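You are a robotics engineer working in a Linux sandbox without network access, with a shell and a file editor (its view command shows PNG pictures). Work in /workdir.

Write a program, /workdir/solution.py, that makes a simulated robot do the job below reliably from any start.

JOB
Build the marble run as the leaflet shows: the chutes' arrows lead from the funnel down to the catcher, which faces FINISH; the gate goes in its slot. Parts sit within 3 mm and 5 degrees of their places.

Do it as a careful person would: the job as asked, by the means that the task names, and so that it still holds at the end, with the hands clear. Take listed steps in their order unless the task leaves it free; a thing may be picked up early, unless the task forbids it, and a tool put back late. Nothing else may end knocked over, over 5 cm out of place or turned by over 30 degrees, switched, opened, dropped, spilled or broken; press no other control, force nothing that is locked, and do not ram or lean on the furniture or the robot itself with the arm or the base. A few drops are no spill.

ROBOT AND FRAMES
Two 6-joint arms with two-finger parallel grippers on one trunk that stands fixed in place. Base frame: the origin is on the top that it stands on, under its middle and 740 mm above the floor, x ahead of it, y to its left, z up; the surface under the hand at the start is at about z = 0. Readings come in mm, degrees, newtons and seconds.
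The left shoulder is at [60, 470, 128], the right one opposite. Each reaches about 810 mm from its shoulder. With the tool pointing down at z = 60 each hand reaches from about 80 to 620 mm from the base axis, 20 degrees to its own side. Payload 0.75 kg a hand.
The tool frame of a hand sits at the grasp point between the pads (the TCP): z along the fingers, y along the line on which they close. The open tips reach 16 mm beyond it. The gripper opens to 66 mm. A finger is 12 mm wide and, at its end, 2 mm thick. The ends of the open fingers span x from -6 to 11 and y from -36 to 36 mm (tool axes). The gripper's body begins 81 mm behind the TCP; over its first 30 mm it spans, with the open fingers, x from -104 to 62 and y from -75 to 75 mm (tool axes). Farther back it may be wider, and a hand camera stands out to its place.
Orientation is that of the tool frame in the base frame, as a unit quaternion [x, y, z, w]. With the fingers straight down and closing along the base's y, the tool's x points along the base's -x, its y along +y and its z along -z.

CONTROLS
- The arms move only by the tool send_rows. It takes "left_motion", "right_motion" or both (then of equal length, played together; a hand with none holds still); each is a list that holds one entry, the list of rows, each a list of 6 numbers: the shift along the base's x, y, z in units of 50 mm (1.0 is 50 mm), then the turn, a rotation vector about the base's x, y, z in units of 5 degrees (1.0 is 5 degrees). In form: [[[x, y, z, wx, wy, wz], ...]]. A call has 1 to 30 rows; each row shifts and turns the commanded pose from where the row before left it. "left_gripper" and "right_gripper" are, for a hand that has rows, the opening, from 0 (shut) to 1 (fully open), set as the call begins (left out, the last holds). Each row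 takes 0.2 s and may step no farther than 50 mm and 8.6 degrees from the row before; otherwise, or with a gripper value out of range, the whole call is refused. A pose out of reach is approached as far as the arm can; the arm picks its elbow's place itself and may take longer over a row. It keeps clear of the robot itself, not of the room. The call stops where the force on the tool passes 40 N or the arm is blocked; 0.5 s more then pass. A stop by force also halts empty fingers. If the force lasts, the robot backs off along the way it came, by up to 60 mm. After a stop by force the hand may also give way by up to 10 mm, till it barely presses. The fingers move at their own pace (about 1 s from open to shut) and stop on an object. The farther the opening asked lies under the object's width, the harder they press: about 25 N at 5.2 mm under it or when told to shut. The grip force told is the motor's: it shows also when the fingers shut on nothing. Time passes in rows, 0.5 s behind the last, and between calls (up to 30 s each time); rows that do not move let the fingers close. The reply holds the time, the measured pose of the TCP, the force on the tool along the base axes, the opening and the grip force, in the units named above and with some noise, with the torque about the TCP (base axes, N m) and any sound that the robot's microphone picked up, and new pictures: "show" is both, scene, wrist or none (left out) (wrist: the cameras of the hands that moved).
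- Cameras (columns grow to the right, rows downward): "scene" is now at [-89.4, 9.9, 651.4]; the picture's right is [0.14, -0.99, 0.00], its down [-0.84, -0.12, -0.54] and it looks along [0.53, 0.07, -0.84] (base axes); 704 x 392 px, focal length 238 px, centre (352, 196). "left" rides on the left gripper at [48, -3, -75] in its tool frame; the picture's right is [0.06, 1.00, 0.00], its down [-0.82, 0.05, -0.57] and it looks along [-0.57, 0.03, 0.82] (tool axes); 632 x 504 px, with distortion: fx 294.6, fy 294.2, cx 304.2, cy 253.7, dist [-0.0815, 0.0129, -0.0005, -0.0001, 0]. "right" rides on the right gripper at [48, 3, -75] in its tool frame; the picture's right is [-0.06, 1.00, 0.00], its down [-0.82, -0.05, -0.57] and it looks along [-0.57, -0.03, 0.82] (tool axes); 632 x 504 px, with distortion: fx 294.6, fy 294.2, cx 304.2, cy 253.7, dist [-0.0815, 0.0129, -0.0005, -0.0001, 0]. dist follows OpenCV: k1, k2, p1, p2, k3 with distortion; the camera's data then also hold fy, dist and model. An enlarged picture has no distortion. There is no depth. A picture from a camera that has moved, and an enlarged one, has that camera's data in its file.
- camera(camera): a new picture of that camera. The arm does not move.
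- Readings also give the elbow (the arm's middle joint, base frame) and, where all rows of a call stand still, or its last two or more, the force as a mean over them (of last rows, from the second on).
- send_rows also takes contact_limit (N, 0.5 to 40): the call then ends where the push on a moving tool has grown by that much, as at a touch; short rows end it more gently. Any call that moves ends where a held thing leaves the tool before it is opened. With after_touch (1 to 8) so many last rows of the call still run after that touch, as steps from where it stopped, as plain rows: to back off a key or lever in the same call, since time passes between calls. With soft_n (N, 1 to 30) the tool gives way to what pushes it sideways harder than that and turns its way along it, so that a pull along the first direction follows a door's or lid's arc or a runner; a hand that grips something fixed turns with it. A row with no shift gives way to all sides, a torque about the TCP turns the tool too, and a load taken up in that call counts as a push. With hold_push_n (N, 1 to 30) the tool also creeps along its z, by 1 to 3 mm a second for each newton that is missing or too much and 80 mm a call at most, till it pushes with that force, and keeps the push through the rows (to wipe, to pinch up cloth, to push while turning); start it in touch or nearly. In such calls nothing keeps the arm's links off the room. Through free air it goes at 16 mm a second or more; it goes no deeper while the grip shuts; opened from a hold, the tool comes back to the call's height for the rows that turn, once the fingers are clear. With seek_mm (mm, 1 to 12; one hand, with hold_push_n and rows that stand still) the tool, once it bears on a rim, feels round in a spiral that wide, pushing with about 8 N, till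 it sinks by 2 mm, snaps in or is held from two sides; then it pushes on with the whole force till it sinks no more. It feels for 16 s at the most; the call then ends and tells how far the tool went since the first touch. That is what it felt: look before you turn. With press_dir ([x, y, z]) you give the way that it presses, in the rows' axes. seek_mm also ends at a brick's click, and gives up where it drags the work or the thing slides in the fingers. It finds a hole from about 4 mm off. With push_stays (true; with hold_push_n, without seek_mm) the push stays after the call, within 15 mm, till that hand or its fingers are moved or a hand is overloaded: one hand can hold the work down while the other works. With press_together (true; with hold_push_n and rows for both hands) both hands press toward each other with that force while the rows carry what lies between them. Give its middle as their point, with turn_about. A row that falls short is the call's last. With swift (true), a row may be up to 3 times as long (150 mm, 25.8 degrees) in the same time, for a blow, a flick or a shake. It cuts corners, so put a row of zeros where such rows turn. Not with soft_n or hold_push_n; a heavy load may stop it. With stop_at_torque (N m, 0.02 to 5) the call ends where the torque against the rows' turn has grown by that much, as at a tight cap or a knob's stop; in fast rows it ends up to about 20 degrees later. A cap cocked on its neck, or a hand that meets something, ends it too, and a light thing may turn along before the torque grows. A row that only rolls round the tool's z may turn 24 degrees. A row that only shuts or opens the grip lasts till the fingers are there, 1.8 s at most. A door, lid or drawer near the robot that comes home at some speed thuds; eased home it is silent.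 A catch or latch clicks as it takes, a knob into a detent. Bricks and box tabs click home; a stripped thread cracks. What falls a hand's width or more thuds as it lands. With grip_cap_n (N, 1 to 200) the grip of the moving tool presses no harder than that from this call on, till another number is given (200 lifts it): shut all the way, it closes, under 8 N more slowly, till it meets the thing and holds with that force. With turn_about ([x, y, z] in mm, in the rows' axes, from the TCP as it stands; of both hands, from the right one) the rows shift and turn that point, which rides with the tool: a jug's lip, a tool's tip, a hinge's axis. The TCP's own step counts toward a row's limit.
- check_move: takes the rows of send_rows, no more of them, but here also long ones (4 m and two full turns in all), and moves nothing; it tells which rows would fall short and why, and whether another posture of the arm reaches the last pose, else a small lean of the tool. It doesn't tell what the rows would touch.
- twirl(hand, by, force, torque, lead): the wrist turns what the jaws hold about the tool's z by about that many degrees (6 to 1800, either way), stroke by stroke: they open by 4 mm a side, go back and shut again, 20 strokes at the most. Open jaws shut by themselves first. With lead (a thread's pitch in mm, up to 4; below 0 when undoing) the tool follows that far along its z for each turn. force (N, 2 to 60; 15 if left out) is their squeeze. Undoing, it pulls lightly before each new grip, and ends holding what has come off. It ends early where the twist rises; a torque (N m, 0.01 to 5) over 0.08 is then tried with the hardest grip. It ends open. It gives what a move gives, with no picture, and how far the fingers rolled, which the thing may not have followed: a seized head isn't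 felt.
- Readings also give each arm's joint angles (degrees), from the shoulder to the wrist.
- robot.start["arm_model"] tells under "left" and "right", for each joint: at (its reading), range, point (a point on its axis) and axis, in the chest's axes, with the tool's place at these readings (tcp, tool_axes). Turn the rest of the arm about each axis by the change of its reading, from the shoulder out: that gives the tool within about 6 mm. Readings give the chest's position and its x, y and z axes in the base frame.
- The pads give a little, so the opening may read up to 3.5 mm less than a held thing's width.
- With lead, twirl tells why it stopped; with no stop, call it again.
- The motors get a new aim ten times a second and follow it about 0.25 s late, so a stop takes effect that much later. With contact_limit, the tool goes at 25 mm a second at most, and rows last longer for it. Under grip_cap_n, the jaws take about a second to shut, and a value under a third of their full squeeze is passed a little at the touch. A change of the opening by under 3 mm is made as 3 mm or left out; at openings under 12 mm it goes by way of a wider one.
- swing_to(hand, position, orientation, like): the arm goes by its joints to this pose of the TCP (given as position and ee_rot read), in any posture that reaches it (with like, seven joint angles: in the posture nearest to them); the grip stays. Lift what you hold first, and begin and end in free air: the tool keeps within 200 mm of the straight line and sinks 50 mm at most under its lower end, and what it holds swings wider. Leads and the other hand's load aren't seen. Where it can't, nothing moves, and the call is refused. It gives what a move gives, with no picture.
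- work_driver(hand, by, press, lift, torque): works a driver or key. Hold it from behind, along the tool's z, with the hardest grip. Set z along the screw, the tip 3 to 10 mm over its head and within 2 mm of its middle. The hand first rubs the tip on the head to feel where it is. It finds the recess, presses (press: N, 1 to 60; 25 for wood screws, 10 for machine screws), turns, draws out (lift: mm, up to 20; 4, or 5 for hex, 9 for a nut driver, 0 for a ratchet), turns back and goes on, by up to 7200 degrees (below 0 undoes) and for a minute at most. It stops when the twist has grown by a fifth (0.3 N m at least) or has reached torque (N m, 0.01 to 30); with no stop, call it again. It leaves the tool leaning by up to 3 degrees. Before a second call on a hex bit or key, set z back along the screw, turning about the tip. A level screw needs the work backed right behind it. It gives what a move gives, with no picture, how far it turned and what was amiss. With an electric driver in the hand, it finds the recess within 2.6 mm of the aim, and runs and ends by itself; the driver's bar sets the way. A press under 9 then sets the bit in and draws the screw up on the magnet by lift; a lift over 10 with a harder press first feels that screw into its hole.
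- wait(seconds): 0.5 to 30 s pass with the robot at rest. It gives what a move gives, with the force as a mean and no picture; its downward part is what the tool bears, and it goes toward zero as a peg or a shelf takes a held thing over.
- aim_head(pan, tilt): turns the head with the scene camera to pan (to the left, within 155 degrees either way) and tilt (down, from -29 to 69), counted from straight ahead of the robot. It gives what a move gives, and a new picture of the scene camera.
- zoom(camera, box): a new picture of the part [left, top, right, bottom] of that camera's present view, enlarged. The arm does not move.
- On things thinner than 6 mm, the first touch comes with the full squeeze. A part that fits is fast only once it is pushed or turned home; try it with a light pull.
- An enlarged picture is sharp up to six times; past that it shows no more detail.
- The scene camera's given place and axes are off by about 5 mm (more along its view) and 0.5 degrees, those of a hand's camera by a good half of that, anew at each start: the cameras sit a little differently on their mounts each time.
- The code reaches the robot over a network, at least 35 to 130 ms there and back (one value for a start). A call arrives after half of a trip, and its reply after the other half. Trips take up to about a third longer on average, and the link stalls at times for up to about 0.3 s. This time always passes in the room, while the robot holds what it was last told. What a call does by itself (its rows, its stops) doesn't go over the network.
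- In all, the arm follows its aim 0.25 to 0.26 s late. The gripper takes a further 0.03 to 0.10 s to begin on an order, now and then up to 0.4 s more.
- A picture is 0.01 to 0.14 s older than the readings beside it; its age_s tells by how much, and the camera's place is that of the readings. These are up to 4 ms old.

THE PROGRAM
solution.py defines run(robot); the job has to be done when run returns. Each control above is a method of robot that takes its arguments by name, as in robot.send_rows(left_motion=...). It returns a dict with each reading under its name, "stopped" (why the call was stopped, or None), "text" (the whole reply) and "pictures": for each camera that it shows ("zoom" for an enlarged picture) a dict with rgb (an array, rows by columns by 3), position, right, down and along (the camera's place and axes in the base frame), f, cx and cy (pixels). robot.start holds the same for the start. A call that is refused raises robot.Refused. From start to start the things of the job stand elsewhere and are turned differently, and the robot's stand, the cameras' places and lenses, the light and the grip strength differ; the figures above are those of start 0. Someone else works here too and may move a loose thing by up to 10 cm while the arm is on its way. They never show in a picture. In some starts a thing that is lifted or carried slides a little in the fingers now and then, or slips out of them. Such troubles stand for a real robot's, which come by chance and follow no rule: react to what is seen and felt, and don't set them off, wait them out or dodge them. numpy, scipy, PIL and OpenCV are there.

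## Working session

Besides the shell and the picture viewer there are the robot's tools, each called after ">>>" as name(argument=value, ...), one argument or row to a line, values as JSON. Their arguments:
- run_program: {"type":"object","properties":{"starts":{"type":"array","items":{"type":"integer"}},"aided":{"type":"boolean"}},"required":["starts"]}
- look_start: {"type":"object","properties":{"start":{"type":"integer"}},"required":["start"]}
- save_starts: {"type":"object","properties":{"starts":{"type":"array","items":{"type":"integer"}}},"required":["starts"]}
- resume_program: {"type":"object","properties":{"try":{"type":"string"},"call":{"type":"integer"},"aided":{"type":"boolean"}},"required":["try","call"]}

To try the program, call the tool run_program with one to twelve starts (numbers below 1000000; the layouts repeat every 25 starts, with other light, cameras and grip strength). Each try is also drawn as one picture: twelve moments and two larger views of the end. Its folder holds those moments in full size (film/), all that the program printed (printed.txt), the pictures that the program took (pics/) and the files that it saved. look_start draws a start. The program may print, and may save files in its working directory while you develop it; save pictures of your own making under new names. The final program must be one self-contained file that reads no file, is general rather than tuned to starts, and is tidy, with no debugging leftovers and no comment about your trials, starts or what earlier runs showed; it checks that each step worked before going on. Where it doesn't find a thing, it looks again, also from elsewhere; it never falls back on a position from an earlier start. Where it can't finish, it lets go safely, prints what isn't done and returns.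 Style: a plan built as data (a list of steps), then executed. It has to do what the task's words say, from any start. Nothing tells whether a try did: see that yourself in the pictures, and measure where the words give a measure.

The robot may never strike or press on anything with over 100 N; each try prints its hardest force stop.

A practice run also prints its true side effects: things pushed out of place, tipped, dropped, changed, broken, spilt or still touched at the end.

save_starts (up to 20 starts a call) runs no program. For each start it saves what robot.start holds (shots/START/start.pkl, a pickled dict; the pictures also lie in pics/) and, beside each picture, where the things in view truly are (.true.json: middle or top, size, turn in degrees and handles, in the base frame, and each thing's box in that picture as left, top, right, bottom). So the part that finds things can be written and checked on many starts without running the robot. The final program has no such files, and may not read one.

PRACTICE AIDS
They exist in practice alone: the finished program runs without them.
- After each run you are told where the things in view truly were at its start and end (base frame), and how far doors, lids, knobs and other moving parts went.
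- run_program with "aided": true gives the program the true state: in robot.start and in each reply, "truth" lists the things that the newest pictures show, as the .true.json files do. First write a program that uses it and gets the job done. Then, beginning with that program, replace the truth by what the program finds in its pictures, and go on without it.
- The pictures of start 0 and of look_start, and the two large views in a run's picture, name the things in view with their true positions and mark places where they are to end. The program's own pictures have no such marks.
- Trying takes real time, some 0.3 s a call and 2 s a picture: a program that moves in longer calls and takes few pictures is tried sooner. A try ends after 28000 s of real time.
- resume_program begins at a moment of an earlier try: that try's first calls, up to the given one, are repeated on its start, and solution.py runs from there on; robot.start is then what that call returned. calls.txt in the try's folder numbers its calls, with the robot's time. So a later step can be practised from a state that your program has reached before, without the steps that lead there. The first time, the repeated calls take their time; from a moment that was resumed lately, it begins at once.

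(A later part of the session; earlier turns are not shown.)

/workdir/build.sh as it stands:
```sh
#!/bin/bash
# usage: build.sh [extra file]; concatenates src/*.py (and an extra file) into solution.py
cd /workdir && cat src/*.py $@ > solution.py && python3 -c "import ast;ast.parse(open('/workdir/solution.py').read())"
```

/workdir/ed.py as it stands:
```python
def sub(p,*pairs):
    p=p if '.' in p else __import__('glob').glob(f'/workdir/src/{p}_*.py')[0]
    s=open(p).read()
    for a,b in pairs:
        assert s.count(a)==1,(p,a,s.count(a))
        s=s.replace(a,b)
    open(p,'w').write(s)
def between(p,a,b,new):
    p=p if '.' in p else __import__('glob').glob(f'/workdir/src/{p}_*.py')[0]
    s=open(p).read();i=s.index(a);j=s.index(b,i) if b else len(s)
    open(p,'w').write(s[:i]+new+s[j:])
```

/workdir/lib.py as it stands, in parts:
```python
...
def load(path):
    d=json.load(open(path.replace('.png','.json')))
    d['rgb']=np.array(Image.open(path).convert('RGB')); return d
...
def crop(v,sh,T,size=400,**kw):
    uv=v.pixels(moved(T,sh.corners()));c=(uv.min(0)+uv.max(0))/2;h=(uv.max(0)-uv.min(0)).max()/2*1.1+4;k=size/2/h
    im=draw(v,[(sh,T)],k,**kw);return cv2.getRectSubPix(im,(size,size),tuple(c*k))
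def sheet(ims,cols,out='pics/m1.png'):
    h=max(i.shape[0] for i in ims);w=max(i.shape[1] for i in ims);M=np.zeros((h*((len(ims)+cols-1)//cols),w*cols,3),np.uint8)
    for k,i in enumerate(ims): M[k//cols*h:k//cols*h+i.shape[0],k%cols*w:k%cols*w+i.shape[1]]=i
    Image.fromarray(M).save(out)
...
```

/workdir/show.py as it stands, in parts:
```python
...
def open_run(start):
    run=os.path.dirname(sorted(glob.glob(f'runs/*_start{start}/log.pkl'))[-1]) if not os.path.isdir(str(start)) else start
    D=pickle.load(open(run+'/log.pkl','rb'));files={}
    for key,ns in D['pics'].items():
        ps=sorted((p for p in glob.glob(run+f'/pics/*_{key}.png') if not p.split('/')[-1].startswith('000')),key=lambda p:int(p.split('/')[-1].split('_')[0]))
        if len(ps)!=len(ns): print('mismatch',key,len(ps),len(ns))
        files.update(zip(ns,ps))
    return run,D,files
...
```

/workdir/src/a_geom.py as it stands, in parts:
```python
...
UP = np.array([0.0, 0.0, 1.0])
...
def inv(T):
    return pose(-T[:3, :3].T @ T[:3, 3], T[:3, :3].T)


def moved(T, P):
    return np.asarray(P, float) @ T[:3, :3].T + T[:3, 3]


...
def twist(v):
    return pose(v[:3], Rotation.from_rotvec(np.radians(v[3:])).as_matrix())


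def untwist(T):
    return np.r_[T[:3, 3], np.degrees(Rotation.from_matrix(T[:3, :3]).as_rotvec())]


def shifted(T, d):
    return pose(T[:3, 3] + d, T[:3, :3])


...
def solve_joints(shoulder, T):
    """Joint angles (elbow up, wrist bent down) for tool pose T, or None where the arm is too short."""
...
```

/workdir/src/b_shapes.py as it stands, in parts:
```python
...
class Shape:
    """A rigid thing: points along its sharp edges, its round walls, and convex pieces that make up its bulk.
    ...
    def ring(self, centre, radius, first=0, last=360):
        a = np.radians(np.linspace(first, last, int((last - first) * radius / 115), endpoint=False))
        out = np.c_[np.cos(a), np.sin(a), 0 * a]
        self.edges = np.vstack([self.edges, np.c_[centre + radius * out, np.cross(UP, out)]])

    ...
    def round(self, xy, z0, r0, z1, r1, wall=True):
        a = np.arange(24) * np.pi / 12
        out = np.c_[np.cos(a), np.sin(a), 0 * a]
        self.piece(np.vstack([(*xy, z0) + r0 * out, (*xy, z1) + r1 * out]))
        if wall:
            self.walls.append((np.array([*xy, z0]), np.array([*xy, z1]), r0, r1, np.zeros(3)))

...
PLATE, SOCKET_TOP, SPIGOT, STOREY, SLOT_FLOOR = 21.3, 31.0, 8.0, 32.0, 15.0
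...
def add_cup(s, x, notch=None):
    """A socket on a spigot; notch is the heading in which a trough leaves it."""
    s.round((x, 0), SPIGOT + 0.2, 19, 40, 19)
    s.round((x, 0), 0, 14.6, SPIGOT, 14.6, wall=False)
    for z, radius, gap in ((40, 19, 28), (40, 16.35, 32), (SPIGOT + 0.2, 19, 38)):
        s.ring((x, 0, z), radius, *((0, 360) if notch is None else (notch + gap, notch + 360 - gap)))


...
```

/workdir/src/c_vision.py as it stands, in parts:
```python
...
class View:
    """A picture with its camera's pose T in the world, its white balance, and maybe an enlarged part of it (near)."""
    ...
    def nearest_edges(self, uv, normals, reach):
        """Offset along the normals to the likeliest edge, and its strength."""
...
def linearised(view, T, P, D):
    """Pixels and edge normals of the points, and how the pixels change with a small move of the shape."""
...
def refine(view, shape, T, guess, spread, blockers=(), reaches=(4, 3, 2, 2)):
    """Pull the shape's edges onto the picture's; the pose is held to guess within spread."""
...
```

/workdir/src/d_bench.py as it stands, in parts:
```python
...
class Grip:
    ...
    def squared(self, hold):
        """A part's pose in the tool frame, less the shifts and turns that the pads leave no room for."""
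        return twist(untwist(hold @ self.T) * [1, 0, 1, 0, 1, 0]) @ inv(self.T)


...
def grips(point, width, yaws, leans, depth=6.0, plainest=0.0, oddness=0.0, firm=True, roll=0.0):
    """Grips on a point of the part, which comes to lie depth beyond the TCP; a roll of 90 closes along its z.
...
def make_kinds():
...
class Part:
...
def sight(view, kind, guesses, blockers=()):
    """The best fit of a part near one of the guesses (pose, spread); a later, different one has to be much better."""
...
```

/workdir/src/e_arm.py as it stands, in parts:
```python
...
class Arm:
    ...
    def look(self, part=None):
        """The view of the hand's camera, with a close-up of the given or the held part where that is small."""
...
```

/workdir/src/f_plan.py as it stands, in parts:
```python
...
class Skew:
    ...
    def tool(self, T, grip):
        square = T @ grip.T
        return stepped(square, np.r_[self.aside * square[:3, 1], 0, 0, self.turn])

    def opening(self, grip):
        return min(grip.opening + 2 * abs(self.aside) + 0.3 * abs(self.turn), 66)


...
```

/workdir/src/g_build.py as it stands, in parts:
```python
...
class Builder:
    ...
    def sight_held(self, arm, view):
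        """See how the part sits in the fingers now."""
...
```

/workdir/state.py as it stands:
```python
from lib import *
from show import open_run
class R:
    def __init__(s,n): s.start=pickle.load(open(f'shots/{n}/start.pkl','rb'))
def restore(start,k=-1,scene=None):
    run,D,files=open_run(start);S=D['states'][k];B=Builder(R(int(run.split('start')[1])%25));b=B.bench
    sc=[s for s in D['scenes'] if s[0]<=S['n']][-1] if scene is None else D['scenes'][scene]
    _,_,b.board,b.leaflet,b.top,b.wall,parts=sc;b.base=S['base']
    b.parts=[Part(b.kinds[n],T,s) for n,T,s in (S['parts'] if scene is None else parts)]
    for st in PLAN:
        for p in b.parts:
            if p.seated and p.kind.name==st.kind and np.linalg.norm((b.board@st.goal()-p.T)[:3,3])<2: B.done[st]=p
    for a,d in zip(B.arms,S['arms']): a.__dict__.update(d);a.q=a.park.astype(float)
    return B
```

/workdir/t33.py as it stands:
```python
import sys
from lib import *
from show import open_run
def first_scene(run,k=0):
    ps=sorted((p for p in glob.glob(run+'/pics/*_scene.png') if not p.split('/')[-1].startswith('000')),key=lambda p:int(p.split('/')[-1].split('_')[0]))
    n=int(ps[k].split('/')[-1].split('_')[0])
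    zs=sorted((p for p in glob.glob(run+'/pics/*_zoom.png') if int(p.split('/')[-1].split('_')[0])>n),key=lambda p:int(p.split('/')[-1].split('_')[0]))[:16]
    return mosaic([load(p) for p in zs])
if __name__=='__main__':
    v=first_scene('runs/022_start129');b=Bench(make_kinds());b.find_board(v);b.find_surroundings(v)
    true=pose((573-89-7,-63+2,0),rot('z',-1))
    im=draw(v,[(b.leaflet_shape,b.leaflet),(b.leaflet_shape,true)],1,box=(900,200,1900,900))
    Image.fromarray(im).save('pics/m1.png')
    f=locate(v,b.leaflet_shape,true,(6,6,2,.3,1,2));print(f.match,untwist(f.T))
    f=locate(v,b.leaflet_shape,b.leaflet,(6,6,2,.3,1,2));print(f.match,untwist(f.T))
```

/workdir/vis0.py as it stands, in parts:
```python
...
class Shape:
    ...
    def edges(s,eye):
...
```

```bash
cd /workdir && sed -n 1,26p src/d_bench.py | grep -v '^$' && sed -n '/^def grips/,/^def by_the/p' src/d_bench.py && python3 - <<'E'
import pickle
D=pickle.load(open('runs/039_start421/log.pkl','rb'))
print([ (s['n']) for s in D['states']][:6], D['states'][2]['arms'][1].keys())
print([(f[1],f[7]) for f in D['forces'] if 66<f[1]<73])
E
sed -n 33,42p devlog.py | cut -c1-260
```

```text
# ---------------------------------------------------------------- the parts and the bench
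WALL = 3.0
@dataclass(eq=False)
class Grip:
    """The tool's pose in the part's frame, the part's width there, and how far the grip is from the plainest one.
    A grip that is not firm serves only to shift a part or to turn it over.
    """
    T: np.ndarray
    width: float
    oddness: float = 0.0
    firm: bool = True
    @property
    def opening(self):
        return min(self.width + 14, 66)
    def way_in(self, tool):
        """The poses on the way down to that of the tool: a grip that turns a part over comes in along the fingers."""
        back = tool @ pose((0, 0, -14))
        return [] if self.firm else [shifted(back, 20 * UP), back]
    def squared(self, hold):
def grips(point, width, yaws, leans, depth=6.0, plainest=0.0, oddness=0.0, firm=True, roll=0.0):
    """Grips on a point of the part, which comes to lie depth beyond the TCP; a roll of 90 closes along its z.

    A positive lean brings the camera down, where it sees less.
    """
    return [Grip(pose(point, rot("x", roll)) @ pointing((0, 0, 0), yaw, lean) @ pose((-3.5, 0, -depth)), width,
                 oddness + firm * ((lean - plainest) / (17 if lean > plainest else 30)) ** 2, firm)
            for yaw in yaws for lean in leans]


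def both_ways(*angles):
    return [sign * a for a in angles for sign in (1, -1)]


def make_kinds():
    upright, over = np.eye(3), rot("y", 180)
    same, round_about = [np.eye(4)], [pose(R=rot("z", yaw)) for yaw in range(0, 360, 15)]
    leans, from_below = [0, *both_ways(10, 20, 30, 40, 50)], both_ways(130, 135, 140)

    def on_a_side(roll=0.0):
        return [rot("x", side * 90) @ rot("z", -side * roll) for side in (1, -1)]

    def by_the_spigot(x, yaws):
        return grips((x, 0, 0), 29.2, yaws, from_below + [180], depth=11, oddness=8, firm=False)

    def lengthwise(x, trough):
        """Grips on the cup or the spigot at x; the trough leaves the cup towards the sign of trough."""
        return (grips((x - 0.9 * trough, 0, 37), 36.2, (90, -90), both_ways(40, 45, 50), oddness=8, firm=False)
                + by_the_spigot(x, (90, -90)))

    def end_to_end(x, low, high, sides=(0, 180), depth=8.0):
        """Grips from above on a part that lies on its side, on its faces at the heights low and high."""
        return grips((x, 0, (low + high) / 2), high - low, (0, 180), [side + a for side in sides for a in (0, 20, -20)],
                     depth=depth, oddness=depth / 2, firm=False, roll=90)

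    def by_the_wall(radius, rim):
        return [grip for y in both_ways(radius)
                for grip in grips((0, y, rim - 5), WALL, [0], leans[:7], depth=10, oddness=9, firm=False)]

    kinds = [
        Kind("funnel", make_funnel(), [upright, rot("y", 55), rot("y", 88), over], round_about,
             grips((0, 0, 25), 56.8, [0], leans) + grips((0, 0, 25), 56.8, [0], from_below, depth=9, firm=False)
             + by_the_spigot(0, [0]) + by_the_wall(26.9, 32)),
        Kind("catcher", make_catcher(), [upright, *on_a_side(8.6), over], same,
             grips((0, 0, 24), 38, (0, 180), leans) + grips((0, 0, 24), 38, both_ways(35, 145), leans[:7], oddness=1)
             + grips((33, 0, 16.5), 22, (0, 180), leans, oddness=4) + lengthwise(0, 1)
             + end_to_end(0, 0, 40) + end_to_end(36, SPIGOT, 24.5)),
        Kind("column", make_column(), [upright, rot("y", 90), over], round_about,
             grips((0, 0, 24), 38, [0], leans + [-60])
             + grips((0, 0, 24), 38, [0], from_below + both_ways(90), firm=False)
             + by_the_wall(17.7, 40) + end_to_end(0, 0, 40, sides=[0])),
        Kind("gate", make_gate(), [rot("y", 90), rot("x", 90), over], [np.eye(4), pose(R=rot("z", 180))],
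             [grip for yaw, width in ((0, 21), (90, 14))
              for grip in grips((0, 0, 26), width, [yaw], (-55, -60, -65, -70), depth=13.5, plainest=-65,
                                oddness=yaw / 45)
              + grips((0, 0, 26), width, [yaw], both_ways(75, 90, 105, 135), depth=13.5, firm=False)]
             + grips((0, 0, 16.4), 33, (0, 180), range(0, 180, 15), depth=12.5, oddness=4, firm=False, roll=90))]
    for colour in ("blue", "red", "purple", "green"):
        slotted = colour == "green"
        kinds.append(Kind(colour + " chute", make_chute(colour, slotted), [upright, *on_a_side(), over], same,
                          grips((0, 0, 16.5), 27.8 if slotted else 22, (0, 180), leans)
                          + lengthwise(65, -1) + lengthwise(-65, 1)
                          + end_to_end(0, SPIGOT, 26.75) + end_to_end(0, SPIGOT, 26.75, depth=20.5)))
    return {kind.name: kind for kind in kinds}


@dataclass(eq=False)
class Part:
    kind: Kind
    T: np.ndarray
    seated: bool = False
    of_use: bool = True

    @property
    def middle(self):
        return moved(self.T, self.kind.middle)

    def apart_from(self, others, view):
        """Whether no part of its kind is where it is, or right before or behind it in the view."""
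        ray = (self.middle - view.T[:3, 3]) / np.linalg.norm(self.middle - view.T[:3, 3])
        offsets = [other.middle - self.middle for other in others if other.kind is self.kind]
        return all(np.linalg.norm(d) > 22 and np.linalg.norm(np.cross(d, ray)) > 10 for d in offsets)


def level(T):
    return pose((*T[:2, 3], 0), rot("z", heading(T[:, 0])))


def loosely(T, across, up, tilt, turn):
    """A spread given along the world's axes, in the frame of a thing at pose T."""
    R = np.square(T[:3, :3].T)
    return np.sqrt(np.r_[R @ np.square([across, across, up]), R @ np.square([tilt, tilt, turn])])


def pixels_of(mask, stride):
    return stride * np.argwhere(mask[::stride, ::stride])[:, ::-1]


def sight(view, kind, guesses, blockers=()):
    """The best fit of a part near one of the guesses (pose, spread); a later, different one has to be much better."""
    best = None
    for T, spread in guesses:
        local = view.around(moved(T, kind.middle), kind.radius + 3 * max(spread[:3]) + 6)
        fit = locate(local, kind.shape, T, np.array(spread), blockers)
        best = best or fit
        margin = min(0.02 + 0.015 * np.linalg.norm(difference(fit.T, best.T)), 0.12)
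        if fit.match * min((fit.count + 1) / (best.count + 1), 1) > best.match + margin:
            best = fit
        if best.match > 0.8:
            break
    return best


class Bench:
    """What stands where. The world frame is the base frame, set level on the top by the sight of the board."""

    def __init__(self, kinds):
        self.kinds, self.parts, self.clutter = kinds, [], Shape()
        self.board_shape, self.leaflet_shape, self.robot_shape = make_board(), make_leaflet(), make_robot()
        self.board = self.leaflet = self.view = self.top = None
        self.base, self.wall, self.vacated = np.eye(4), np.inf, []

    def fixtures(self):
        return [(self.robot_shape, self.base)] + [(self.leaflet_shape, self.leaflet)] * (self.leaflet is not None)

    def loose(self, name=None):
        return [part for part in self.parts if not part.seated and name in (None, part.kind.name)]

    def structure(self, parts=None):
        """Those parts, or else the board with all that is built on it, in the board's frame."""
        shape = Shape()
        if not parts:
            shape.include(self.board_shape, np.eye(4))
        for part in parts or [part for part in self.parts if part.seated]:
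            shape.include(part.kind.shape, inv(self.board) @ part.T)
        return shape

    def others(self, *without):
        return [(part.kind.shape, part.T) for part in self.parts if part not in without]

    def obstacles(self, without=None):
        shape = Shape()
        for other, T in self.fixtures() + [(self.board_shape, self.board)] + self.others(without):
            shape.include(other, T)
        shape.box((min(self.wall, 900), -1500, 0), (1500, 1500, 1000))
        return shape

    def forget(self, part):
        """Note that a part is no longer where it was."""
        self.parts.remove(part)
        self.vacated.append(part)

    def over_board(self, P, margin=0.0):
        return abs(moved(inv(self.board), P)[..., :2]).max(-1) < 114.6 + margin

    def on_top(self, P):
        return (P[:, :2] @ self.top[:, :2].T + self.top[:, 2]).max(1) < 0

    def is_clear(self, p, radius, parts=()):
        """Whether a ball at p is outside the robot, the leaflet and those parts."""
        things = [*self.fixtures(), *parts]
        return all(shape.clearance(np.r_[moved(inv(T), p), radius][None]) > 0 for shape, T in things)

    def find_board(self, view):
        """Find the board, and put the view's camera and colours right by it."""
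        grey = cv2.erode(view.mask("grey").astype(np.uint8), np.ones((61, 61), np.uint8))
        seeds = view.on_level(pixels_of(grey, 6), PLATE) - PLATE * UP
        seeds = seeds[(seeds[:, 0] > 100) & (seeds[:, 0] < 560) & (abs(seeds[:, 1]) < 350)]
        built = self.board is not None
        shape = self.structure() if built else self.board_shape
        turns = [pose(R=rot("z", yaw)) for yaw in range(0, 360, 6)]
        guesses = [self.board] * built + search(view, self.board_shape, seeds, turns, "grey", 8, 5)
        fits = [locate(view.around(moved(T, shape.corners()), 35), shape, T, (6, 6, 5, 0.5, 0.5, 3)) for T in guesses]
        best = max(fits, key=lambda fit: fit.match, default=Fit(None))
        if best.match < 0.55:
            return False
        if not built:
            self.board = level(best.T)
        elif np.linalg.norm(difference(best.T, self.board)) > 12:
            self.move_board(level(best.T))
        view.T = self.board @ inv(best.T) @ view.T
        view.balance(self.board, self.others())
        return True

    def move_board(self, T):
        for part in self.parts:
            if part.seated:
                part.T = T @ inv(self.board) @ part.T
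        self.board = T

    def find_surroundings(self, view):
        """Find the top's outline, the wall behind it and the leaflet."""
        P = view.on_level(pixels_of(opened(view.mask("wood"), 15), 8), 0)
        P = P[(abs(P[:, :2]) < 1000).all(1)]
        self.top, self.wall = ConvexHull(P[:, :2]).equations, np.percentile(P[abs(P[:, 1]) < 600, 0], 99.8)
        white = opened(view.mask("white"), 5)
        seeds = view.on_level(pixels_of(grown(white, 2) & grown(~white, 2), 3), 0)
        seeds = seeds[(seeds[:, 0] > self.board[0, 3]) & (seeds[:, 0] < self.wall - 60) & (abs(seeds[:, 1]) < 400)]
        turns = [pose(R=rot("z", yaw)) for yaw in range(-30, 31, 3)]
        shape = self.leaflet_shape
        fits = [locate(view.around(moved(T, shape.corners()), 35), shape, T, (6, 6, 2, 0.3, 1, 2))
                for T in search(view, shape, seeds, turns, None, 8, 6)]
        best = max(fits, key=lambda fit: fit.match, default=Fit(None))
        if best.match > 0.45:
            self.leaflet = level(best.T)

    def guesses(self, view, kind, rest, count, known, places):
        """Poses in which parts that lie that way may be in the view: on the top, on the board or atop the places."""
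        scale, colour = view.scale(view.on_level(view.centre, 0)[0]), kind.shape.colour
        mask = grown(opened(view.mask(colour), 2), scale * (10 if colour == "white" else 2))
        uv = pixels_of(mask, max(int(2 * scale), 1))
        if not len(uv):
            return []
        turns = [kind.lying(rest, yaw, np.zeros(3)) for yaw in kind.yaws(rest, 8 if kind.radius > 50 else 15)]
        lift = moved(turns[0], kind.middle)
        on_table, on_plate = (view.on_level(uv, z + lift[2]) for z in (0, PLATE))
        seeds = [on_table[~self.over_board(on_table)], on_plate[self.over_board(on_plate)]]
        for place in places:
            atop = view.on_level(uv, place[2, 3] + SPIGOT - 1 + lift[2])
            seeds.append(atop[np.linalg.norm(atop[:, :2] - place[:2, 3], axis=1) < 35])
        seeds = np.vstack(seeds)
        seeds = seeds[self.on_top(seeds)]
        return search(view, kind.shape, seeds[view.sees(seeds, known)] - lift, turns, colour,
                      4 if kind.radius > 25 else 2.5, 4 + 2 * count)

    def candidates(self, view, kind, rests, count, places):
        """Merits and poses of parts that may lie in those ways; a doubtful one may also be leaning on something."""
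        known = self.fixtures() + self.others()

        def fit_near(T, *spread):
            local = view.around(moved(T, kind.middle), kind.radius + 3 * spread[0] + 16)
            return locate(local, kind.shape, T, loosely(T, *spread), known, False)

        def leaning(fit):
            for _ in range(3):
                last, fit = fit, fit_near(fit.T, 7, 7, 9, 6)
                if not last.match + 0.03 < fit.match < 0.9:
                    break
            return fit.match - 0.12, fit.T

        guesses = [T for rest in rests for T in self.guesses(view, kind, rest, count, known, places)]
        flat = sorted((fit_near(T, 3, 1.5, 0.7, 5) for T in [*guesses, *places]), key=lambda fit: -fit.match)
        doubtful = [fit for fit in flat[:count + 3] if 0.25 < fit.match < 0.8]
        return sorted([*((fit.match, fit.T) for fit in flat), *map(leaning, doubtful)], key=lambda pair: -pair[0])

    def find(self, view, kind, count, places=(), doubted=()):
        """Add up to count parts of a kind from the view, passing over those that are like the doubted ones."""
        found = []
        for rests in (kind.rests[:1], kind.rests[1:]):
            if len(found) == count:
                break
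            for merit, T in self.candidates(view, kind, rests, count - len(found), places):
                part = Part(kind, T)
                if (merit > 0.62 and len(found) < count and self.is_clear(part.middle, kind.girth / 2 - 6)
                        and part.apart_from([*self.parts, *doubted], view)):
                    found.append(part)
                    self.parts.append(part)
        return found

    def find_clutter(self, view):
        """Whatever else lies about, as low prisms."""
        odd = ~view.mask("wood")
        for shape, T in self.others():
            odd &= ~grown(view.silhouette(shape, T), 4)
        self.clutter = Shape()
        for contour in cv2.findContours(opened(odd, 9).astype(np.uint8), cv2.RETR_LIST, cv2.CHAIN_APPROX_NONE)[0]:
            P = view.on_level(contour[::4, 0], 5)
            if len(P) > 8 and 10 < np.ptp(P[:, :2], axis=0).max() < 110 and self.on_top(P).all():
                self.clutter.piece(np.vstack([P - 5 * UP, P + 11 * UP]))

    def unseen_places(self):
        """Places short of the leaflet that something hides from the scene camera, the widest patches' middles first."""
        P = np.array(list(itertools.product(np.arange(-140, self.board[0, 3] + 190, 30), range(-720, 721, 30), [10.0])))
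        P[self.over_board(P), 2] += PLATE
        P = P[self.on_top(P) & [self.is_clear(p, 12, self.others()) for p in P]]
        u, v = np.clip(np.rint(self.view.pixels(P)), 0, self.view.size - 1).astype(int).T
        bare = self.view.mask("wood")[v, u] | self.over_board(P, 10)
        P = P[~(bare & self.view.sees(P, self.others()))]
        width = (np.linalg.norm(P[:, None] - P, axis=2) < 65).sum(1)
        return P[np.argsort(np.linalg.norm(P - self.board[:3, 3], axis=1) - 30 * np.minimum(width, 9))]
[41, 52, 63, 74, 87, 98] dict_keys(['side', 'shoulder', 'park', 'told', 'q', 'gap', 'mount', 'sights', 'gain', 'hold', 'caution', 'errors', 'lens', 'base', 'flange', 'from_world', 'from_tool', 'aim', 'lead', 'sag', 'doubt'])
[(67, 36.8), (68, 36.8), (69, 36.8), (70, 36.8), (71, 36.8), (72, 36.8)]
    fit = _locate(view, shape, guess, spread, blockers, expected); colour = shape.colour
    if hasattr(view, 'hand'):
        P, D = outline(view, shape, fit.T, blockers)
        _D['fits'].append(dict(n=view.hand[0], colour=colour, match=fit.match, count=fit.count, guess=guess, T=fit.T, cam=view.T, uv=(view.pixels(moved(fit.T, P)) - view.centre).astype(np.float32)))
        _p('      fit', colour, f'{fit.match:.2f}', fit.count, untwist(inv(guess) @ fit.T))
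    return fit
_sight = sight
_vi = View.__init__
def _view(s, picture, *a): _vi(s, picture, *a); s.n = picture.get('n', 0)
View.__init__ = _view
```

```bash
cd /workdir && cat > t71.py <<'E'
from state import *
B=restore('runs/039_start421',2);arm=B.arms[1];kind=B.bench.kinds['column']
grip=kind.grips[3];arm.grip=grip;arm.held=Part(kind,np.eye(4));arm.gap=36.8;arm.hold=inv(grip.T)
class Rb: pass
for n in [89,91,92,93,94,95,96,98,99,100,101,102,103,105,106,107,108,109]:
    pic=load(f'runs/038_start421/pics/{n:03d}_right.png');arm.picture=pic
    arm.q=solve_joints(arm.shoulder,View(pic).told@inv(arm.mount))
    view=arm.look()
    square,last=arm.tool@grip.squared(arm.hold),arm.tool@arm.hold
    R=np.square(arm.hold[:3,:3].T)
    gs=[(T,np.sqrt(np.r_[R@np.square(s),R@np.square(t)])) for T,s,t in ((square,(1,.4,1),(.5,1.5,.5)),(last,(2,1,2),(3,3,3)),(shifted(square,-8*UP),(6,1,6),(3,8,3)),(shifted(last,-12*UP),(9,2,9),(8,16,8)))]
    fs=[sight(view,kind,[g]) for g in gs]
    B.sight_held(arm,view)
    print(n,np.round(untwist(arm.hold@grip.T),1),'|',' '.join('%.2f/%.1f'%(f.match,untwist(inv(arm.tool)@f.T@grip.T)[4]) for f in fs))
E
python3 t71.py
```

```text
Traceback (most recent call last):
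  File "/workdir/t71.py", line 13, in <module>
    B.sight_held(arm,view)
    ~~~~~~~~~~~~^^^^^^^^^^
  File "<string>", line 193, in sight_held
lib.Trouble: the column sits askew in the fingers
```

```bash
cd /workdir && sed -i 's/grip=kind.grips\[3\]/grip=kind.grips[int(sys.argv[1])]/; s/^from state import \*/from state import *\nimport sys/' t71.py && python3 t71.py 4 2>&1 | tail -20
```

```text
89 [-0.2 -0.1  0.  -0.   0.4 -0. ] | 0.83/0.4 0.83/1.4 0.86/2.7 0.61/6.0
91 [-0.2 -0.1 -0.1 -0.   0.3 -0. ] | 0.87/0.3 0.87/0.1 0.87/-0.3 0.84/2.5
92 [ 0.3 -0.1  0.  -0.1  2.5 -0. ] | 0.82/2.5 0.85/0.1 0.77/3.2 0.79/3.0
93 [ 2.  -0.2 -0.1 -0.1  0.  -0. ] | 0.87/0.0 0.75/3.6 0.75/3.6 0.62/1.3
94 [ 1.8 -0.2 -0.2 -0.1 -0.6 -0. ] | 0.91/-0.6 0.93/-1.8 0.93/-3.9 0.68/-2.3
95 [ 1.7 -0.2 -0.3 -0.1 -1.2 -0. ] | 0.92/-1.2 0.93/-2.3 0.93/-4.0 0.64/2.0
96 [ 1.6 -0.3 -0.3 -0.1 -1.8 -0.1] | 0.91/-1.8 0.92/-2.8 0.92/-4.3 0.65/5.6
98 [ 1.5 -0.2 -0.3 -0.1 -2.2 -0. ] | 0.92/-2.2 0.93/-2.9 0.93/-3.9 0.66/4.9
99 [ 1.5 -0.2 -0.3 -0.1 -2.6 -0. ] | 0.94/-2.6 0.94/-3.2 0.94/-4.3 0.60/-5.8
100 [ 1.5 -0.3 -0.4 -0.2 -3.  -0.1] | 0.94/-3.0 0.94/-3.6 0.94/-4.5 0.63/5.1
101 [ 1.4 -0.2 -0.3 -0.1 -3.2 -0.1] | 0.92/-3.2 0.92/-3.5 0.92/-4.0 0.62/1.5
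102 [ 1.4 -0.2 -0.4 -0.1 -3.4 -0.1] | 0.93/-3.4 0.93/-3.8 0.93/-4.4 0.63/2.0
103 [ 1.4 -0.3 -0.5 -0.2 -3.6 -0.1] | 0.93/-3.6 0.93/-3.9 0.94/-4.4 0.67/1.1
105 [ 1.4 -0.2 -0.4 -0.1 -3.7 -0.1] | 0.92/-3.7 0.92/-3.8 0.92/-4.1 0.66/3.3
106 [ 1.3 -0.2 -0.4 -0.1 -3.8 -0.1] | 0.94/-3.8 0.94/-4.0 0.93/-4.4 0.74/0.3
107 [ 1.3 -0.2 -0.5 -0.1 -3.9 -0.1] | 0.94/-3.9 0.94/-4.1 0.94/-4.4 0.45/5.2
108 [ 1.3 -0.3 -0.5 -0.2 -4.1 -0.1] | 0.93/-4.1 0.93/-4.4 0.93/-5.0 0.65/4.6
109 [ 1.3 -0.2 -0.5 -0.1 -4.2 -0.1] | 0.92/-4.2 0.93/-4.3 0.92/-4.5 0.63/1.3
```

```bash
cd /workdir && grep -n "def make_column" -A8 src/b_shapes.py; grep -n "def cup" -A16 src/b_shapes.py | head -30; cat > t72.py <<'E'
from state import *
B=restore('runs/039_start421',2);arm=B.arms[1];kind=B.bench.kinds['column']
grip=kind.grips[4];arm.grip=grip;arm.held=Part(kind,np.eye(4));arm.gap=36.8
ims=[]
for n,tw in [(92,[0,0,0,0,0,0]),(94,[2,0,0,0,0,0]),(94,[1.3,0,-.4,0,-4.4,0])]:
    arm.hold=twist(np.array(tw,float))@inv(grip.T)
    pic=load(f'runs/038_start421/pics/{n:03d}_right.png');arm.picture=pic
    arm.q=solve_joints(arm.shoulder,View(pic).told@inv(arm.mount))
    view=arm.look();T=B.sight_held(arm,view);print(np.round(untwist(arm.hold@grip.T),1))
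    ims.append(crop(view,kind.shape,T,400,gamma=1))
sheet(ims,3)
E
python3 t72.py
```

```text
126:def make_column():
127-    s = Shape("white")
128-    add_cup(s, 0)
129-    return s
130-
131-
132-def make_catcher():
133-    s = Shape("teal")
134-    add_cup(s, 0, notch=0)
[-0.2 -0.1 -0.1 -0.   0.1 -0. ]
[ 1.8 -0.2 -0.2 -0.1 -0.6 -0. ]
[ 1.2 -0.2 -0.5 -0.1 -4.4 -0.1]
```

View /workdir/pics/m1.png

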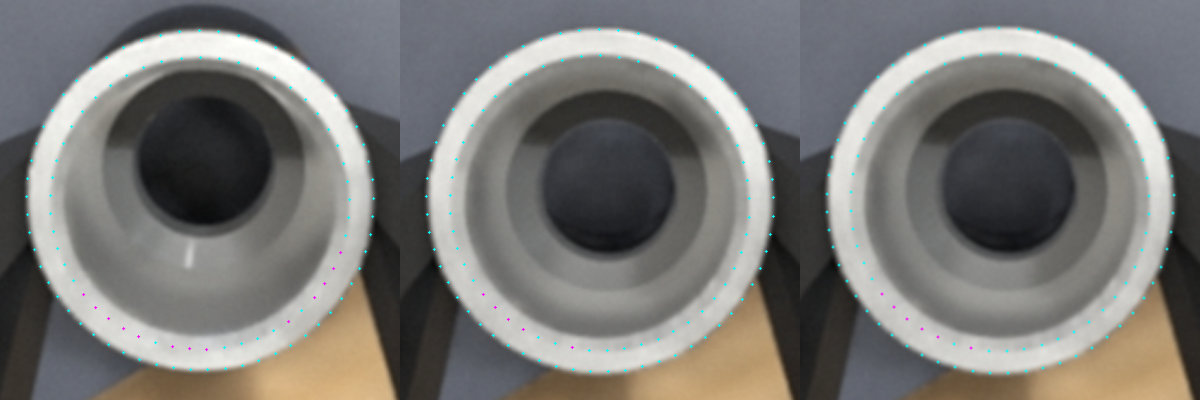

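```bash
cd /workdir && sed -n 1,125p src/b_shapes.py | grep -v '^$' | cut -c1-130; sed -n '/^def outline/,/^def linearised/p' src/c_vision.py
```

```text
# ---------------------------------------------------------------- shapes
class Shape:
    """A rigid thing: points along its sharp edges, its round walls, and convex pieces that make up its bulk.
    A wall has the ends of its axis, the radii there, and the side that it faces (zero where it goes all round).
    """
    def __init__(self, colour=None):
        self.edges, self.walls, self.pieces, self.colour = np.zeros((0, 6)), [], [], colour
    @staticmethod
    def along(a, b, step=2.03):
        a, b = np.array(a, float), np.array(b, float)
        n = max(2, int(np.linalg.norm(b - a) / step))
        return np.c_[a + np.outer((np.arange(n) + 0.5) / n, b - a), np.tile((b - a) / np.linalg.norm(b - a), (n, 1))]
    def line(self, *corners, step=2.03):
        self.edges = np.vstack([self.edges] + [self.along(a, b, step) for a, b in zip(corners, corners[1:])])
    def ring(self, centre, radius, first=0, last=360):
        a = np.radians(np.linspace(first, last, int((last - first) * radius / 115), endpoint=False))
        out = np.c_[np.cos(a), np.sin(a), 0 * a]
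        self.edges = np.vstack([self.edges, np.c_[centre + radius * out, np.cross(UP, out)]])
    def piece(self, corners):
        V = np.array(corners, float)
        planes = np.unique(np.round(ConvexHull(V).equations, 4), axis=0)
        self.pieces.append((planes, V, V.mean(0), np.linalg.norm(V - V.mean(0), axis=1).max()))
    def box(self, low, high):
        self.piece(list(itertools.product(*zip(low, high))))
    def rounded_box(self, low, high, radius):
        core = np.array(list(itertools.product(*zip(np.add(low, radius), np.subtract(high, radius)))))
        ways = np.array([way for way in itertools.product((-1, 0, 1), repeat=3) if any(way)])
        self.piece((core[:, None] + radius * ways / np.linalg.norm(ways, axis=1, keepdims=True)).reshape(-1, 3))
        for a, b in itertools.combinations(core, 2):
            if np.count_nonzero(a - b) == 1:
                facing = np.sign(a - core.mean(0)) * (a == b) / np.sqrt(2)
                self.walls.append((a, b, radius, radius, facing))
    def round(self, xy, z0, r0, z1, r1, wall=True):
        a = np.arange(24) * np.pi / 12
        out = np.c_[np.cos(a), np.sin(a), 0 * a]
        self.piece(np.vstack([(*xy, z0) + r0 * out, (*xy, z1) + r1 * out]))
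        if wall:
            self.walls.append((np.array([*xy, z0]), np.array([*xy, z1]), r0, r1, np.zeros(3)))
    def include(self, other, T):
        self.edges = np.vstack([self.edges, np.c_[moved(T, other.edges[:, :3]), other.edges[:, 3:] @ T[:3, :3].T]])
        self.walls += [(moved(T, a), moved(T, b), ra, rb, T[:3, :3] @ facing) for a, b, ra, rb, facing in other.walls]
        for planes, V, centre, radius in other.pieces:
            self.pieces.append((planes @ inv(T), moved(T, V), moved(T, centre), radius))
    def all_edges(self, eye):
        edges = [self.edges]
        for a, b, ra, rb, facing in self.walls:
            length = np.linalg.norm(b - a)
            axis = (b - a) / length
            height = (eye - a) @ axis
            out = eye - a - height * axis
            cosine = (ra + (rb - ra) * height / length) / (np.linalg.norm(out) + 1e-9)
            if abs(cosine) < 0.98:
                out /= np.linalg.norm(out)
                for side in (-1, 1):
                    u = cosine * out + side * np.sqrt(1 - cosine**2) * np.cross(axis, out)
                    if u @ facing >= 0.7 * (facing @ facing):
                        edges.append(self.along(a + ra * u, b + rb * u, 1.0 if facing.any() else 2.03))
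        return np.vstack(edges)
    def visible_edges(self, eye):
        edges = self.all_edges(eye)
        edges = edges[~self.hides(edges[:, :3], eye, -0.25)]
        return edges[:, :3], edges[:, 3:]
    def hides(self, P, eye, margin):
        """Which of the points P have a piece, grown by margin, between them and the eye."""
        hidden, ray = np.zeros(len(P), bool), eye - P
        for planes, _, centre, radius in self.pieces:
            t = np.clip(((centre - P) * ray).sum(1) / (ray * ray).sum(1), 0, 1)
            near = np.flatnonzero(~hidden & (np.linalg.norm(P + t[:, None] * ray - centre, axis=1) < radius + 1))
            if len(near):
                slope = ray[near] @ planes[:, :3].T + 1e-12
                t = (margin - P[near] @ planes[:, :3].T - planes[:, 3]) / slope
                enter, leave = np.where(slope < 0, t, 0).max(1), np.where(slope > 0, t, 1).min(1)
                hidden[near] = np.maximum(enter, 0) < np.minimum(leave, 1)
        return hidden
    def clearance(self, balls, limit=40.0):
        """The least gap between the pieces and the balls (x, y, z, radius), up to limit."""
        least = limit
        for planes, _, centre, radius in self.pieces:
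            near = balls[np.linalg.norm(balls[:, :3] - centre, axis=1) - balls[:, 3] < radius + limit]
            if len(near):
                least = min(least, ((near[:, :3] @ planes[:, :3].T + planes[:, 3]).max(1) - near[:, 3]).min())
        return least
    def corners(self):
        return np.vstack([V for _, V, _, _ in self.pieces])
SOCKETS = {"A": (-29.6, 65.0), "B": (-29.6, -65.0), "C": (83.0, 0.0)}
PLATE, SOCKET_TOP, SPIGOT, STOREY, SLOT_FLOOR = 21.3, 31.0, 8.0, 32.0, 15.0
def make_board():
    s, w = Shape(), 114.6
    s.box((-w, -w, 0), (w, w, PLATE))
    s.line(*[(x * w, y * w, PLATE) for x, y in ((-1, -1), (1, -1), (1, 1), (-1, 1), (-1, -1))], step=3)
    for xy in SOCKETS.values():
        s.round(xy, PLATE, 22, SOCKET_TOP, 19, wall=False)
        for z, radius in ((PLATE, 22), (SOCKET_TOP, 19), (SOCKET_TOP, 16.3)):
            s.ring((*xy, z), radius)
    return s
def add_cup(s, x, notch=None):
    """A socket on a spigot; notch is the heading in which a trough leaves it."""
    s.round((x, 0), SPIGOT + 0.2, 19, 40, 19)
    s.round((x, 0), 0, 14.6, SPIGOT, 14.6, wall=False)
    for z, radius, gap in ((40, 19, 28), (40, 16.35, 32), (SPIGOT + 0.2, 19, 38)):
        s.ring((x, 0, z), radius, *((0, 360) if notch is None else (notch + gap, notch + 360 - gap)))
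def outline(view, shape, T, blockers=()):
    """The edge points of a shape at pose T that the camera sees, with their directions, in the shape's frame."""
    P, D = shape.visible_edges(moved(inv(T), view.T[:3, 3]))
    seen = view.sees(moved(T, P), blockers)
    return P[seen], D[seen]


def linearised(view, T, P, D):
```

```bash
cd /workdir && cat > t73.py <<'E'
from state import *
kind=make_kinds()['column'];rows=[]
for run in ['runs/039_start421']+sorted(glob.glob('runs/033_*')):
    run,D,files=open_run(run);best={}
    for f in D['fits']:
        if f['colour']=='white' and f['match']>.85 and f['match']>best.get(f['n'],dict(match=0))['match']: best[f['n']]=f
    for n,f in best.items():
        eye=moved(inv(f['T']),f['cam'][:3,3]);ang=np.degrees(np.arctan2(np.hypot(*eye[:2]),eye[2]))
        if ang>24 or eye[2]>220 or f['T'][2,3]>3 or f['T'][2,2]<.9995 or 'zoom' in files[n]: continue
        v=View(load(files[n]));v.T=f['cam'];T=f['T']
        out=[]
        for z,r in ((0,11.15),):
            s=Shape();s.ring((0,0,z),r);P,Dd=s.edges[:,:3],s.edges[:,3:]
            ok=np.ones(len(P),bool)
            for zz,rr in ((8,11.0),(38,14.5)): ok&=np.linalg.norm((P+(eye-P)*(zz-z)/(eye[2]-z))[:,:2],axis=1)<rr
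            P,Dd=P[ok],Dd[ok]
            if len(P)<8: continue
            uv,nm,J=linearised(v,T,P,Dd);off,st=v.nearest_edges(uv,nm,4);J=np.einsum('nij,ni->nj',J,nm)
            rad=(J[:,:2]*P[:,:2]/r).sum(1);g=st>2
            if g.sum()>6: rows.append((ang,eye[2],len(P),g.mean(),np.median(st),np.median(off[g]/rad[g]),np.std(off[g]/rad[g])))
rows=np.array(sorted(rows));print(len(rows))
for part in np.array_split(rows,6): print(np.median(part,0),'sd',part[:,5].std().round(2))
E
python3 t73.py 2>&1 | tail
```

```text
63
[  5.76 159.31  23.     1.    30.11  -0.2    0.16] sd 0.27
[ 11.03 158.33  19.     1.    28.73  -0.26   0.1 ] sd 0.12
[ 14.25 153.49  19.     1.    26.47  -0.21   0.1 ] sd 0.06
[ 15.53 111.84  19.     1.    20.98  -0.15   0.1 ] sd 0.07
[ 16.37 154.15  18.     1.    22.19  -0.23   0.12] sd 0.05
[ 22.04 108.7   13.5    1.    18.82  -0.14   0.11] sd 0.05
```

```bash
cd /workdir && python3 - <<'E'
from ed import *
sub('b',('''SOCKETS = {"A"''','''class Tube(Shape):
    """A shape that is hollow along its z axis; the edge of its lower opening shows through its mouths (z, radius)."""

    def __init__(self, colour, radius, mouths):
        super().__init__(colour)
        self.opening, self.mouths = Shape(), mouths
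        self.opening.ring((0, 0, 0), radius)

    def visible_edges(self, eye):
        inner = self.opening.edges
        for z, radius in self.mouths:
            crossings = inner[:, :2] + (eye[:2] - inner[:, :2]) * z / max(eye[2], z)
            inner = inner[np.linalg.norm(crossings, axis=1) < radius]
        edges = np.vstack([np.hstack(super().visible_edges(eye)), inner])
        return edges[:, :3], edges[:, 3:]


SOCKETS = {"A"'''),
('''    s = Shape("white")
    add_cup(s, 0)''','''    s = Tube("white", 10.95, [(SPIGOT, 10.95), (38, 14.5)])
    add_cup(s, 0)'''))
E
python3 t71.py 4 2>&1 | tail -18 | cut -c1-110; grep -n "class Tube" -B4 src/b_shapes.py | head; sed -n 1,40p t55.py | cut -c1-200 | head -24
```

```text
89 [-0.3 -0.1 -0.   0.  -0.5  0. ] | 0.83/-0.5 0.83/-0.6 0.81/-0.5 0.80/1.9
91 [-0.3 -0.1 -0.1 -0.  -0.5 -0. ] | 0.89/-0.5 0.89/-0.5 0.89/-0.5 0.78/-3.8
92 [-0.3 -0.1 -0.1 -0.  -0.5 -0. ] | 0.87/-0.5 0.86/-0.5 0.76/-3.9 0.76/-3.9
93 [ 1.1 -0.2 -0.7 -0.4 -7.2 -0.2] | 0.76/-2.8 0.94/-7.2 0.94/-7.4 0.74/-9.9
94 [ 1.  -0.2 -0.7 -0.3 -6.4 -0.1] | 0.89/-6.4 0.89/-6.3 0.90/-6.3 0.59/-9.7
95 [ 1.  -0.2 -0.7 -0.3 -6.9 -0.1] | 0.91/-6.9 0.92/-7.0 0.92/-7.0 0.61/-11.2
96 [ 1.  -0.2 -0.7 -0.4 -6.9 -0.2] | 0.91/-6.9 0.91/-6.9 0.91/-6.8 0.59/-11.8
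98 [ 1.1 -0.2 -0.6 -0.2 -6.  -0.1] | 0.88/-6.0 0.87/-6.0 0.87/-5.8 0.57/-11.7
99 [ 1.  -0.2 -0.7 -0.3 -6.6 -0.1] | 0.93/-6.6 0.93/-6.7 0.93/-6.7 0.58/-9.7
100 [ 1.  -0.2 -0.7 -0.4 -6.8 -0.2] | 0.95/-6.8 0.95/-6.8 0.95/-6.8 0.59/-10.6
101 [ 1.1 -0.2 -0.6 -0.2 -6.  -0.1] | 0.88/-6.0 0.88/-5.9 0.87/-5.8 0.56/-11.0
102 [ 1.  -0.2 -0.7 -0.4 -6.8 -0.1] | 0.90/-6.8 0.91/-7.0 0.91/-7.0 0.59/-11.4
103 [ 1.  -0.2 -0.8 -0.4 -7.1 -0.2] | 0.90/-7.1 0.90/-7.1 0.90/-7.1 0.60/-11.3
105 [ 1.1 -0.2 -0.6 -0.2 -6.1 -0.1] | 0.86/-6.1 0.86/-6.0 0.86/-8.3 0.86/-5.9
106 [ 1.2 -0.2 -0.6 -0.3 -5.7 -0.1] | 0.91/-5.7 0.91/-5.7 0.91/-5.7 0.60/-11.6
107 [ 1.  -0.2 -0.7 -0.3 -6.6 -0.1] | 0.93/-6.6 0.94/-6.7 0.94/-6.8 0.94/-6.8
108 [ 1.  -0.2 -0.8 -0.4 -6.9 -0.2] | 0.94/-6.9 0.94/-6.9 0.95/-6.9 0.62/-6.2
109 [ 1.1 -0.2 -0.6 -0.3 -6.  -0.1] | 0.90/-6.0 0.90/-5.9 0.90/-5.9 0.58/-11.7
99-    def corners(self):
100-        return np.vstack([V for _, V, _, _ in self.pieces])
101-
102-
103:class Tube(Shape):
import sys,time
from lib import *
from t33 import first_scene
K=make_kinds()
for run in sys.argv[1:]:
    t=time.time();v=first_scene(run,0);b=Bench(K);ok=b.find_board(v);b.view=v
    if not ok: print(run,'NO BOARD');continue
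    b.find_surroundings(v)
    names=[s.kind for s in PLAN]
    for n in dict.fromkeys(names): b.find(v,K[n],names.count(n))
    print(run[5:],untwist(b.board)[[0,1,5]],v.gain[[0,2]],'leaflet',b.leaflet is not None and untwist(b.leaflet)[[0,1,5]],round(b.wall),'found',len(b.parts),[ (int(p.middle[0]),int(p.middle[1])) for p
```

```bash
cd /workdir && cat > t74.py <<'E'
from state import *
import sys
new=make_kinds()['column'].shape;old=Shape('white');add_cup(old,0);rows=[]
for run in sys.argv[1:]:
    run,D,files=open_run(run);best={}
    for f in D['fits']:
        if f['colour']=='white' and f['match']>.6 and f['match']>best.get(f['n'],dict(match=0))['match']: best[f['n']]=f
    for n,f in best.items():
        eye=moved(inv(f['T']),f['cam'][:3,3]);ang=np.degrees(np.arctan2(np.hypot(*eye[:2]),eye[2]))
        if ang>36 or 'zoom' in files[n]: continue
        v=View(load(files[n]));v.T=f['cam'];T=f['T'];sp=np.array([1,1,1,1.5,1.5,1.5])
        a,b=(refine(v,s,T,T,sp) for s in (old,new))
        rows.append((int(run.split('start')[1]),n,ang,T[2,3],a.match,b.match,np.linalg.norm((a.T-b.T)[:2,3]),np.degrees(np.arccos(min(a.T[2,2],1))),np.degrees(np.arccos(min(b.T[2,2],1)))))
pickle.dump(rows,open(f'/tmp/t74_{sys.argv[1].split("/")[-1]}.pkl','wb'))
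E
rm -f /tmp/t74_*; ls -d runs/039_* runs/033_* runs/034_* | xargs -P 4 -n 1 python3 t74.py; python3 - <<'E'
import pickle,glob,numpy as np
np.set_printoptions(precision=2,suppress=True,linewidth=200)
r=np.array(sum((pickle.load(open(p,'rb')) for p in glob.glob('/tmp/t74_*.pkl')),[]))
print(len(r),'match old/new',r[:,4].mean(),r[:,5].mean(),'foot shift pct',np.percentile(r[:,6],[50,90,99,100]))
print('worst match drop');print(r[np.argsort(r[:,5]-r[:,4])[:4]]);print('largest shift');print(r[np.argsort(-r[:,6])[:4]])
g=r[:,3]<2.5;print('standing on the top: tilt old/new rms',np.sqrt((r[g&(r[:,7]<8),7]**2).mean()),np.sqrt((r[g&(r[:,7]<8),8]**2).mean()))
E
```

```text
391 match old/new 0.8940203988312515 0.8910069780640153 foot shift pct [0.05 0.31 0.75 1.2 ]
worst match drop
[[1038.    139.      4.14   48.67    0.77    0.65    0.06    1.81    1.82]
 [ 210.    195.      6.46   -0.8     0.97    0.89    0.3     0.89    0.48]
 [ 219.    365.      9.94   49.92    0.71    0.62    0.19    8.37    8.27]
 [ 221.    205.      7.01   69.48    0.9     0.83    0.38    0.16    0.59]]
largest shift
[[1006.    166.      3.96  119.33    0.95    0.96    1.2     0.67    1.26]
 [1006.    164.      3.62  122.74    0.93    0.94    0.82    0.67    0.7 ]
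 [1006.    162.      3.58  132.7     0.92    0.93    0.79    0.18    1.44]
 [1055.    189.      9.18   -0.27    0.91    0.94    0.77    1.37    0.25]]
standing on the top: tilt old/new rms 0.3525022718360552 0.28854555925012665
```

```bash
cd /workdir && nproc && (time ls -d runs/03[5-8]_* | xargs -P 4 -n 7 python3 t55.py > /tmp/t55_new.txt) 2>&1 | grep real; sed -E 's/^([^ ]+) .*found ([0-9]+).*/\1 \2/' /tmp/t55_new.txt | sort | awk '{printf "%s:%s ", substr($1,10), $2}'; echo; sort /tmp/t55_new.txt | head -1 | cut -c1-260
```

```text
2
real	7m1.461s
400:12 401:12 402:12 403:12 404:12 405:12 406:12 407:11 408:12 409:12 410:12 411:12 412:12 413:12 414:12 415:12 416:12 417:12 418:12 419:12 420:12 421:12 422:12 423:12 424:12 
035_start400 [340.29  27.11  -0.34] [0.94 1.04] leaflet [508.31 -11.38   0.93] 750 found 12  70
```

```bash
cd /workdir && grep start407 /tmp/t55_new.txt | cut -c1-300; grep -c . runs/036_start407/printed.txt; cat > t75.py <<'E'
from state import *
new=make_kinds()['column'].shape;ims=[]
for st,n in ((1038,139),(1006,164),(219,365)):
    run,D,files=open_run(st);f=max((f for f in D['fits'] if f['n']==n and f['colour']=='white'),key=lambda f:f['match'])
    v=View(load(files[n]));v.T=f['cam'];b=refine(v,new,f['T'],f['T'],np.array([1,1,1,1.5,1.5,1.5]));ims.append(crop(v,new,b.T,300))
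sheet(ims,3)
E
python3 t75.py
```

```text
036_start407 [ 331.45 -175.22   -0.16] [1.   1.04] leaflet [ 530.06 -176.14   -0.39] 737 found 11  132
1
```

View /workdir/pics/m1.png

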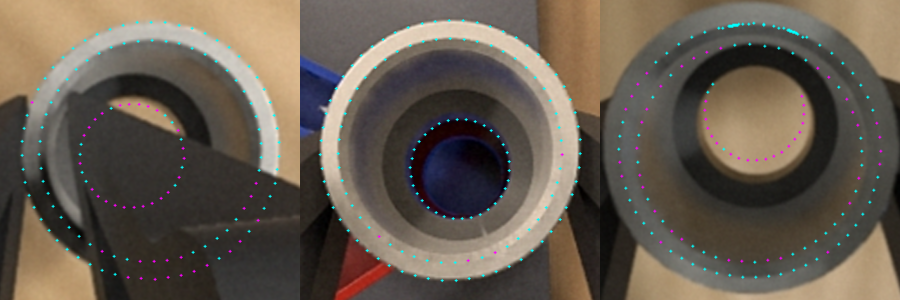

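```bash
cd /workdir && sed 's/^K=make_kinds()/K=make_kinds();o=Shape("white");add_cup(o,0);K["column"].shape=o/' t55.py > t55o.py && python3 t55o.py runs/036_start407 | cut -c1-200; ./build.sh && awk 'length > 120' solution.py | wc -l
```

```text
036_start407 [ 331.45 -175.22   -0.16] [1.   1.04] leaflet [ 530.06 -176.14   -0.39] 737 found 11  31
0
```

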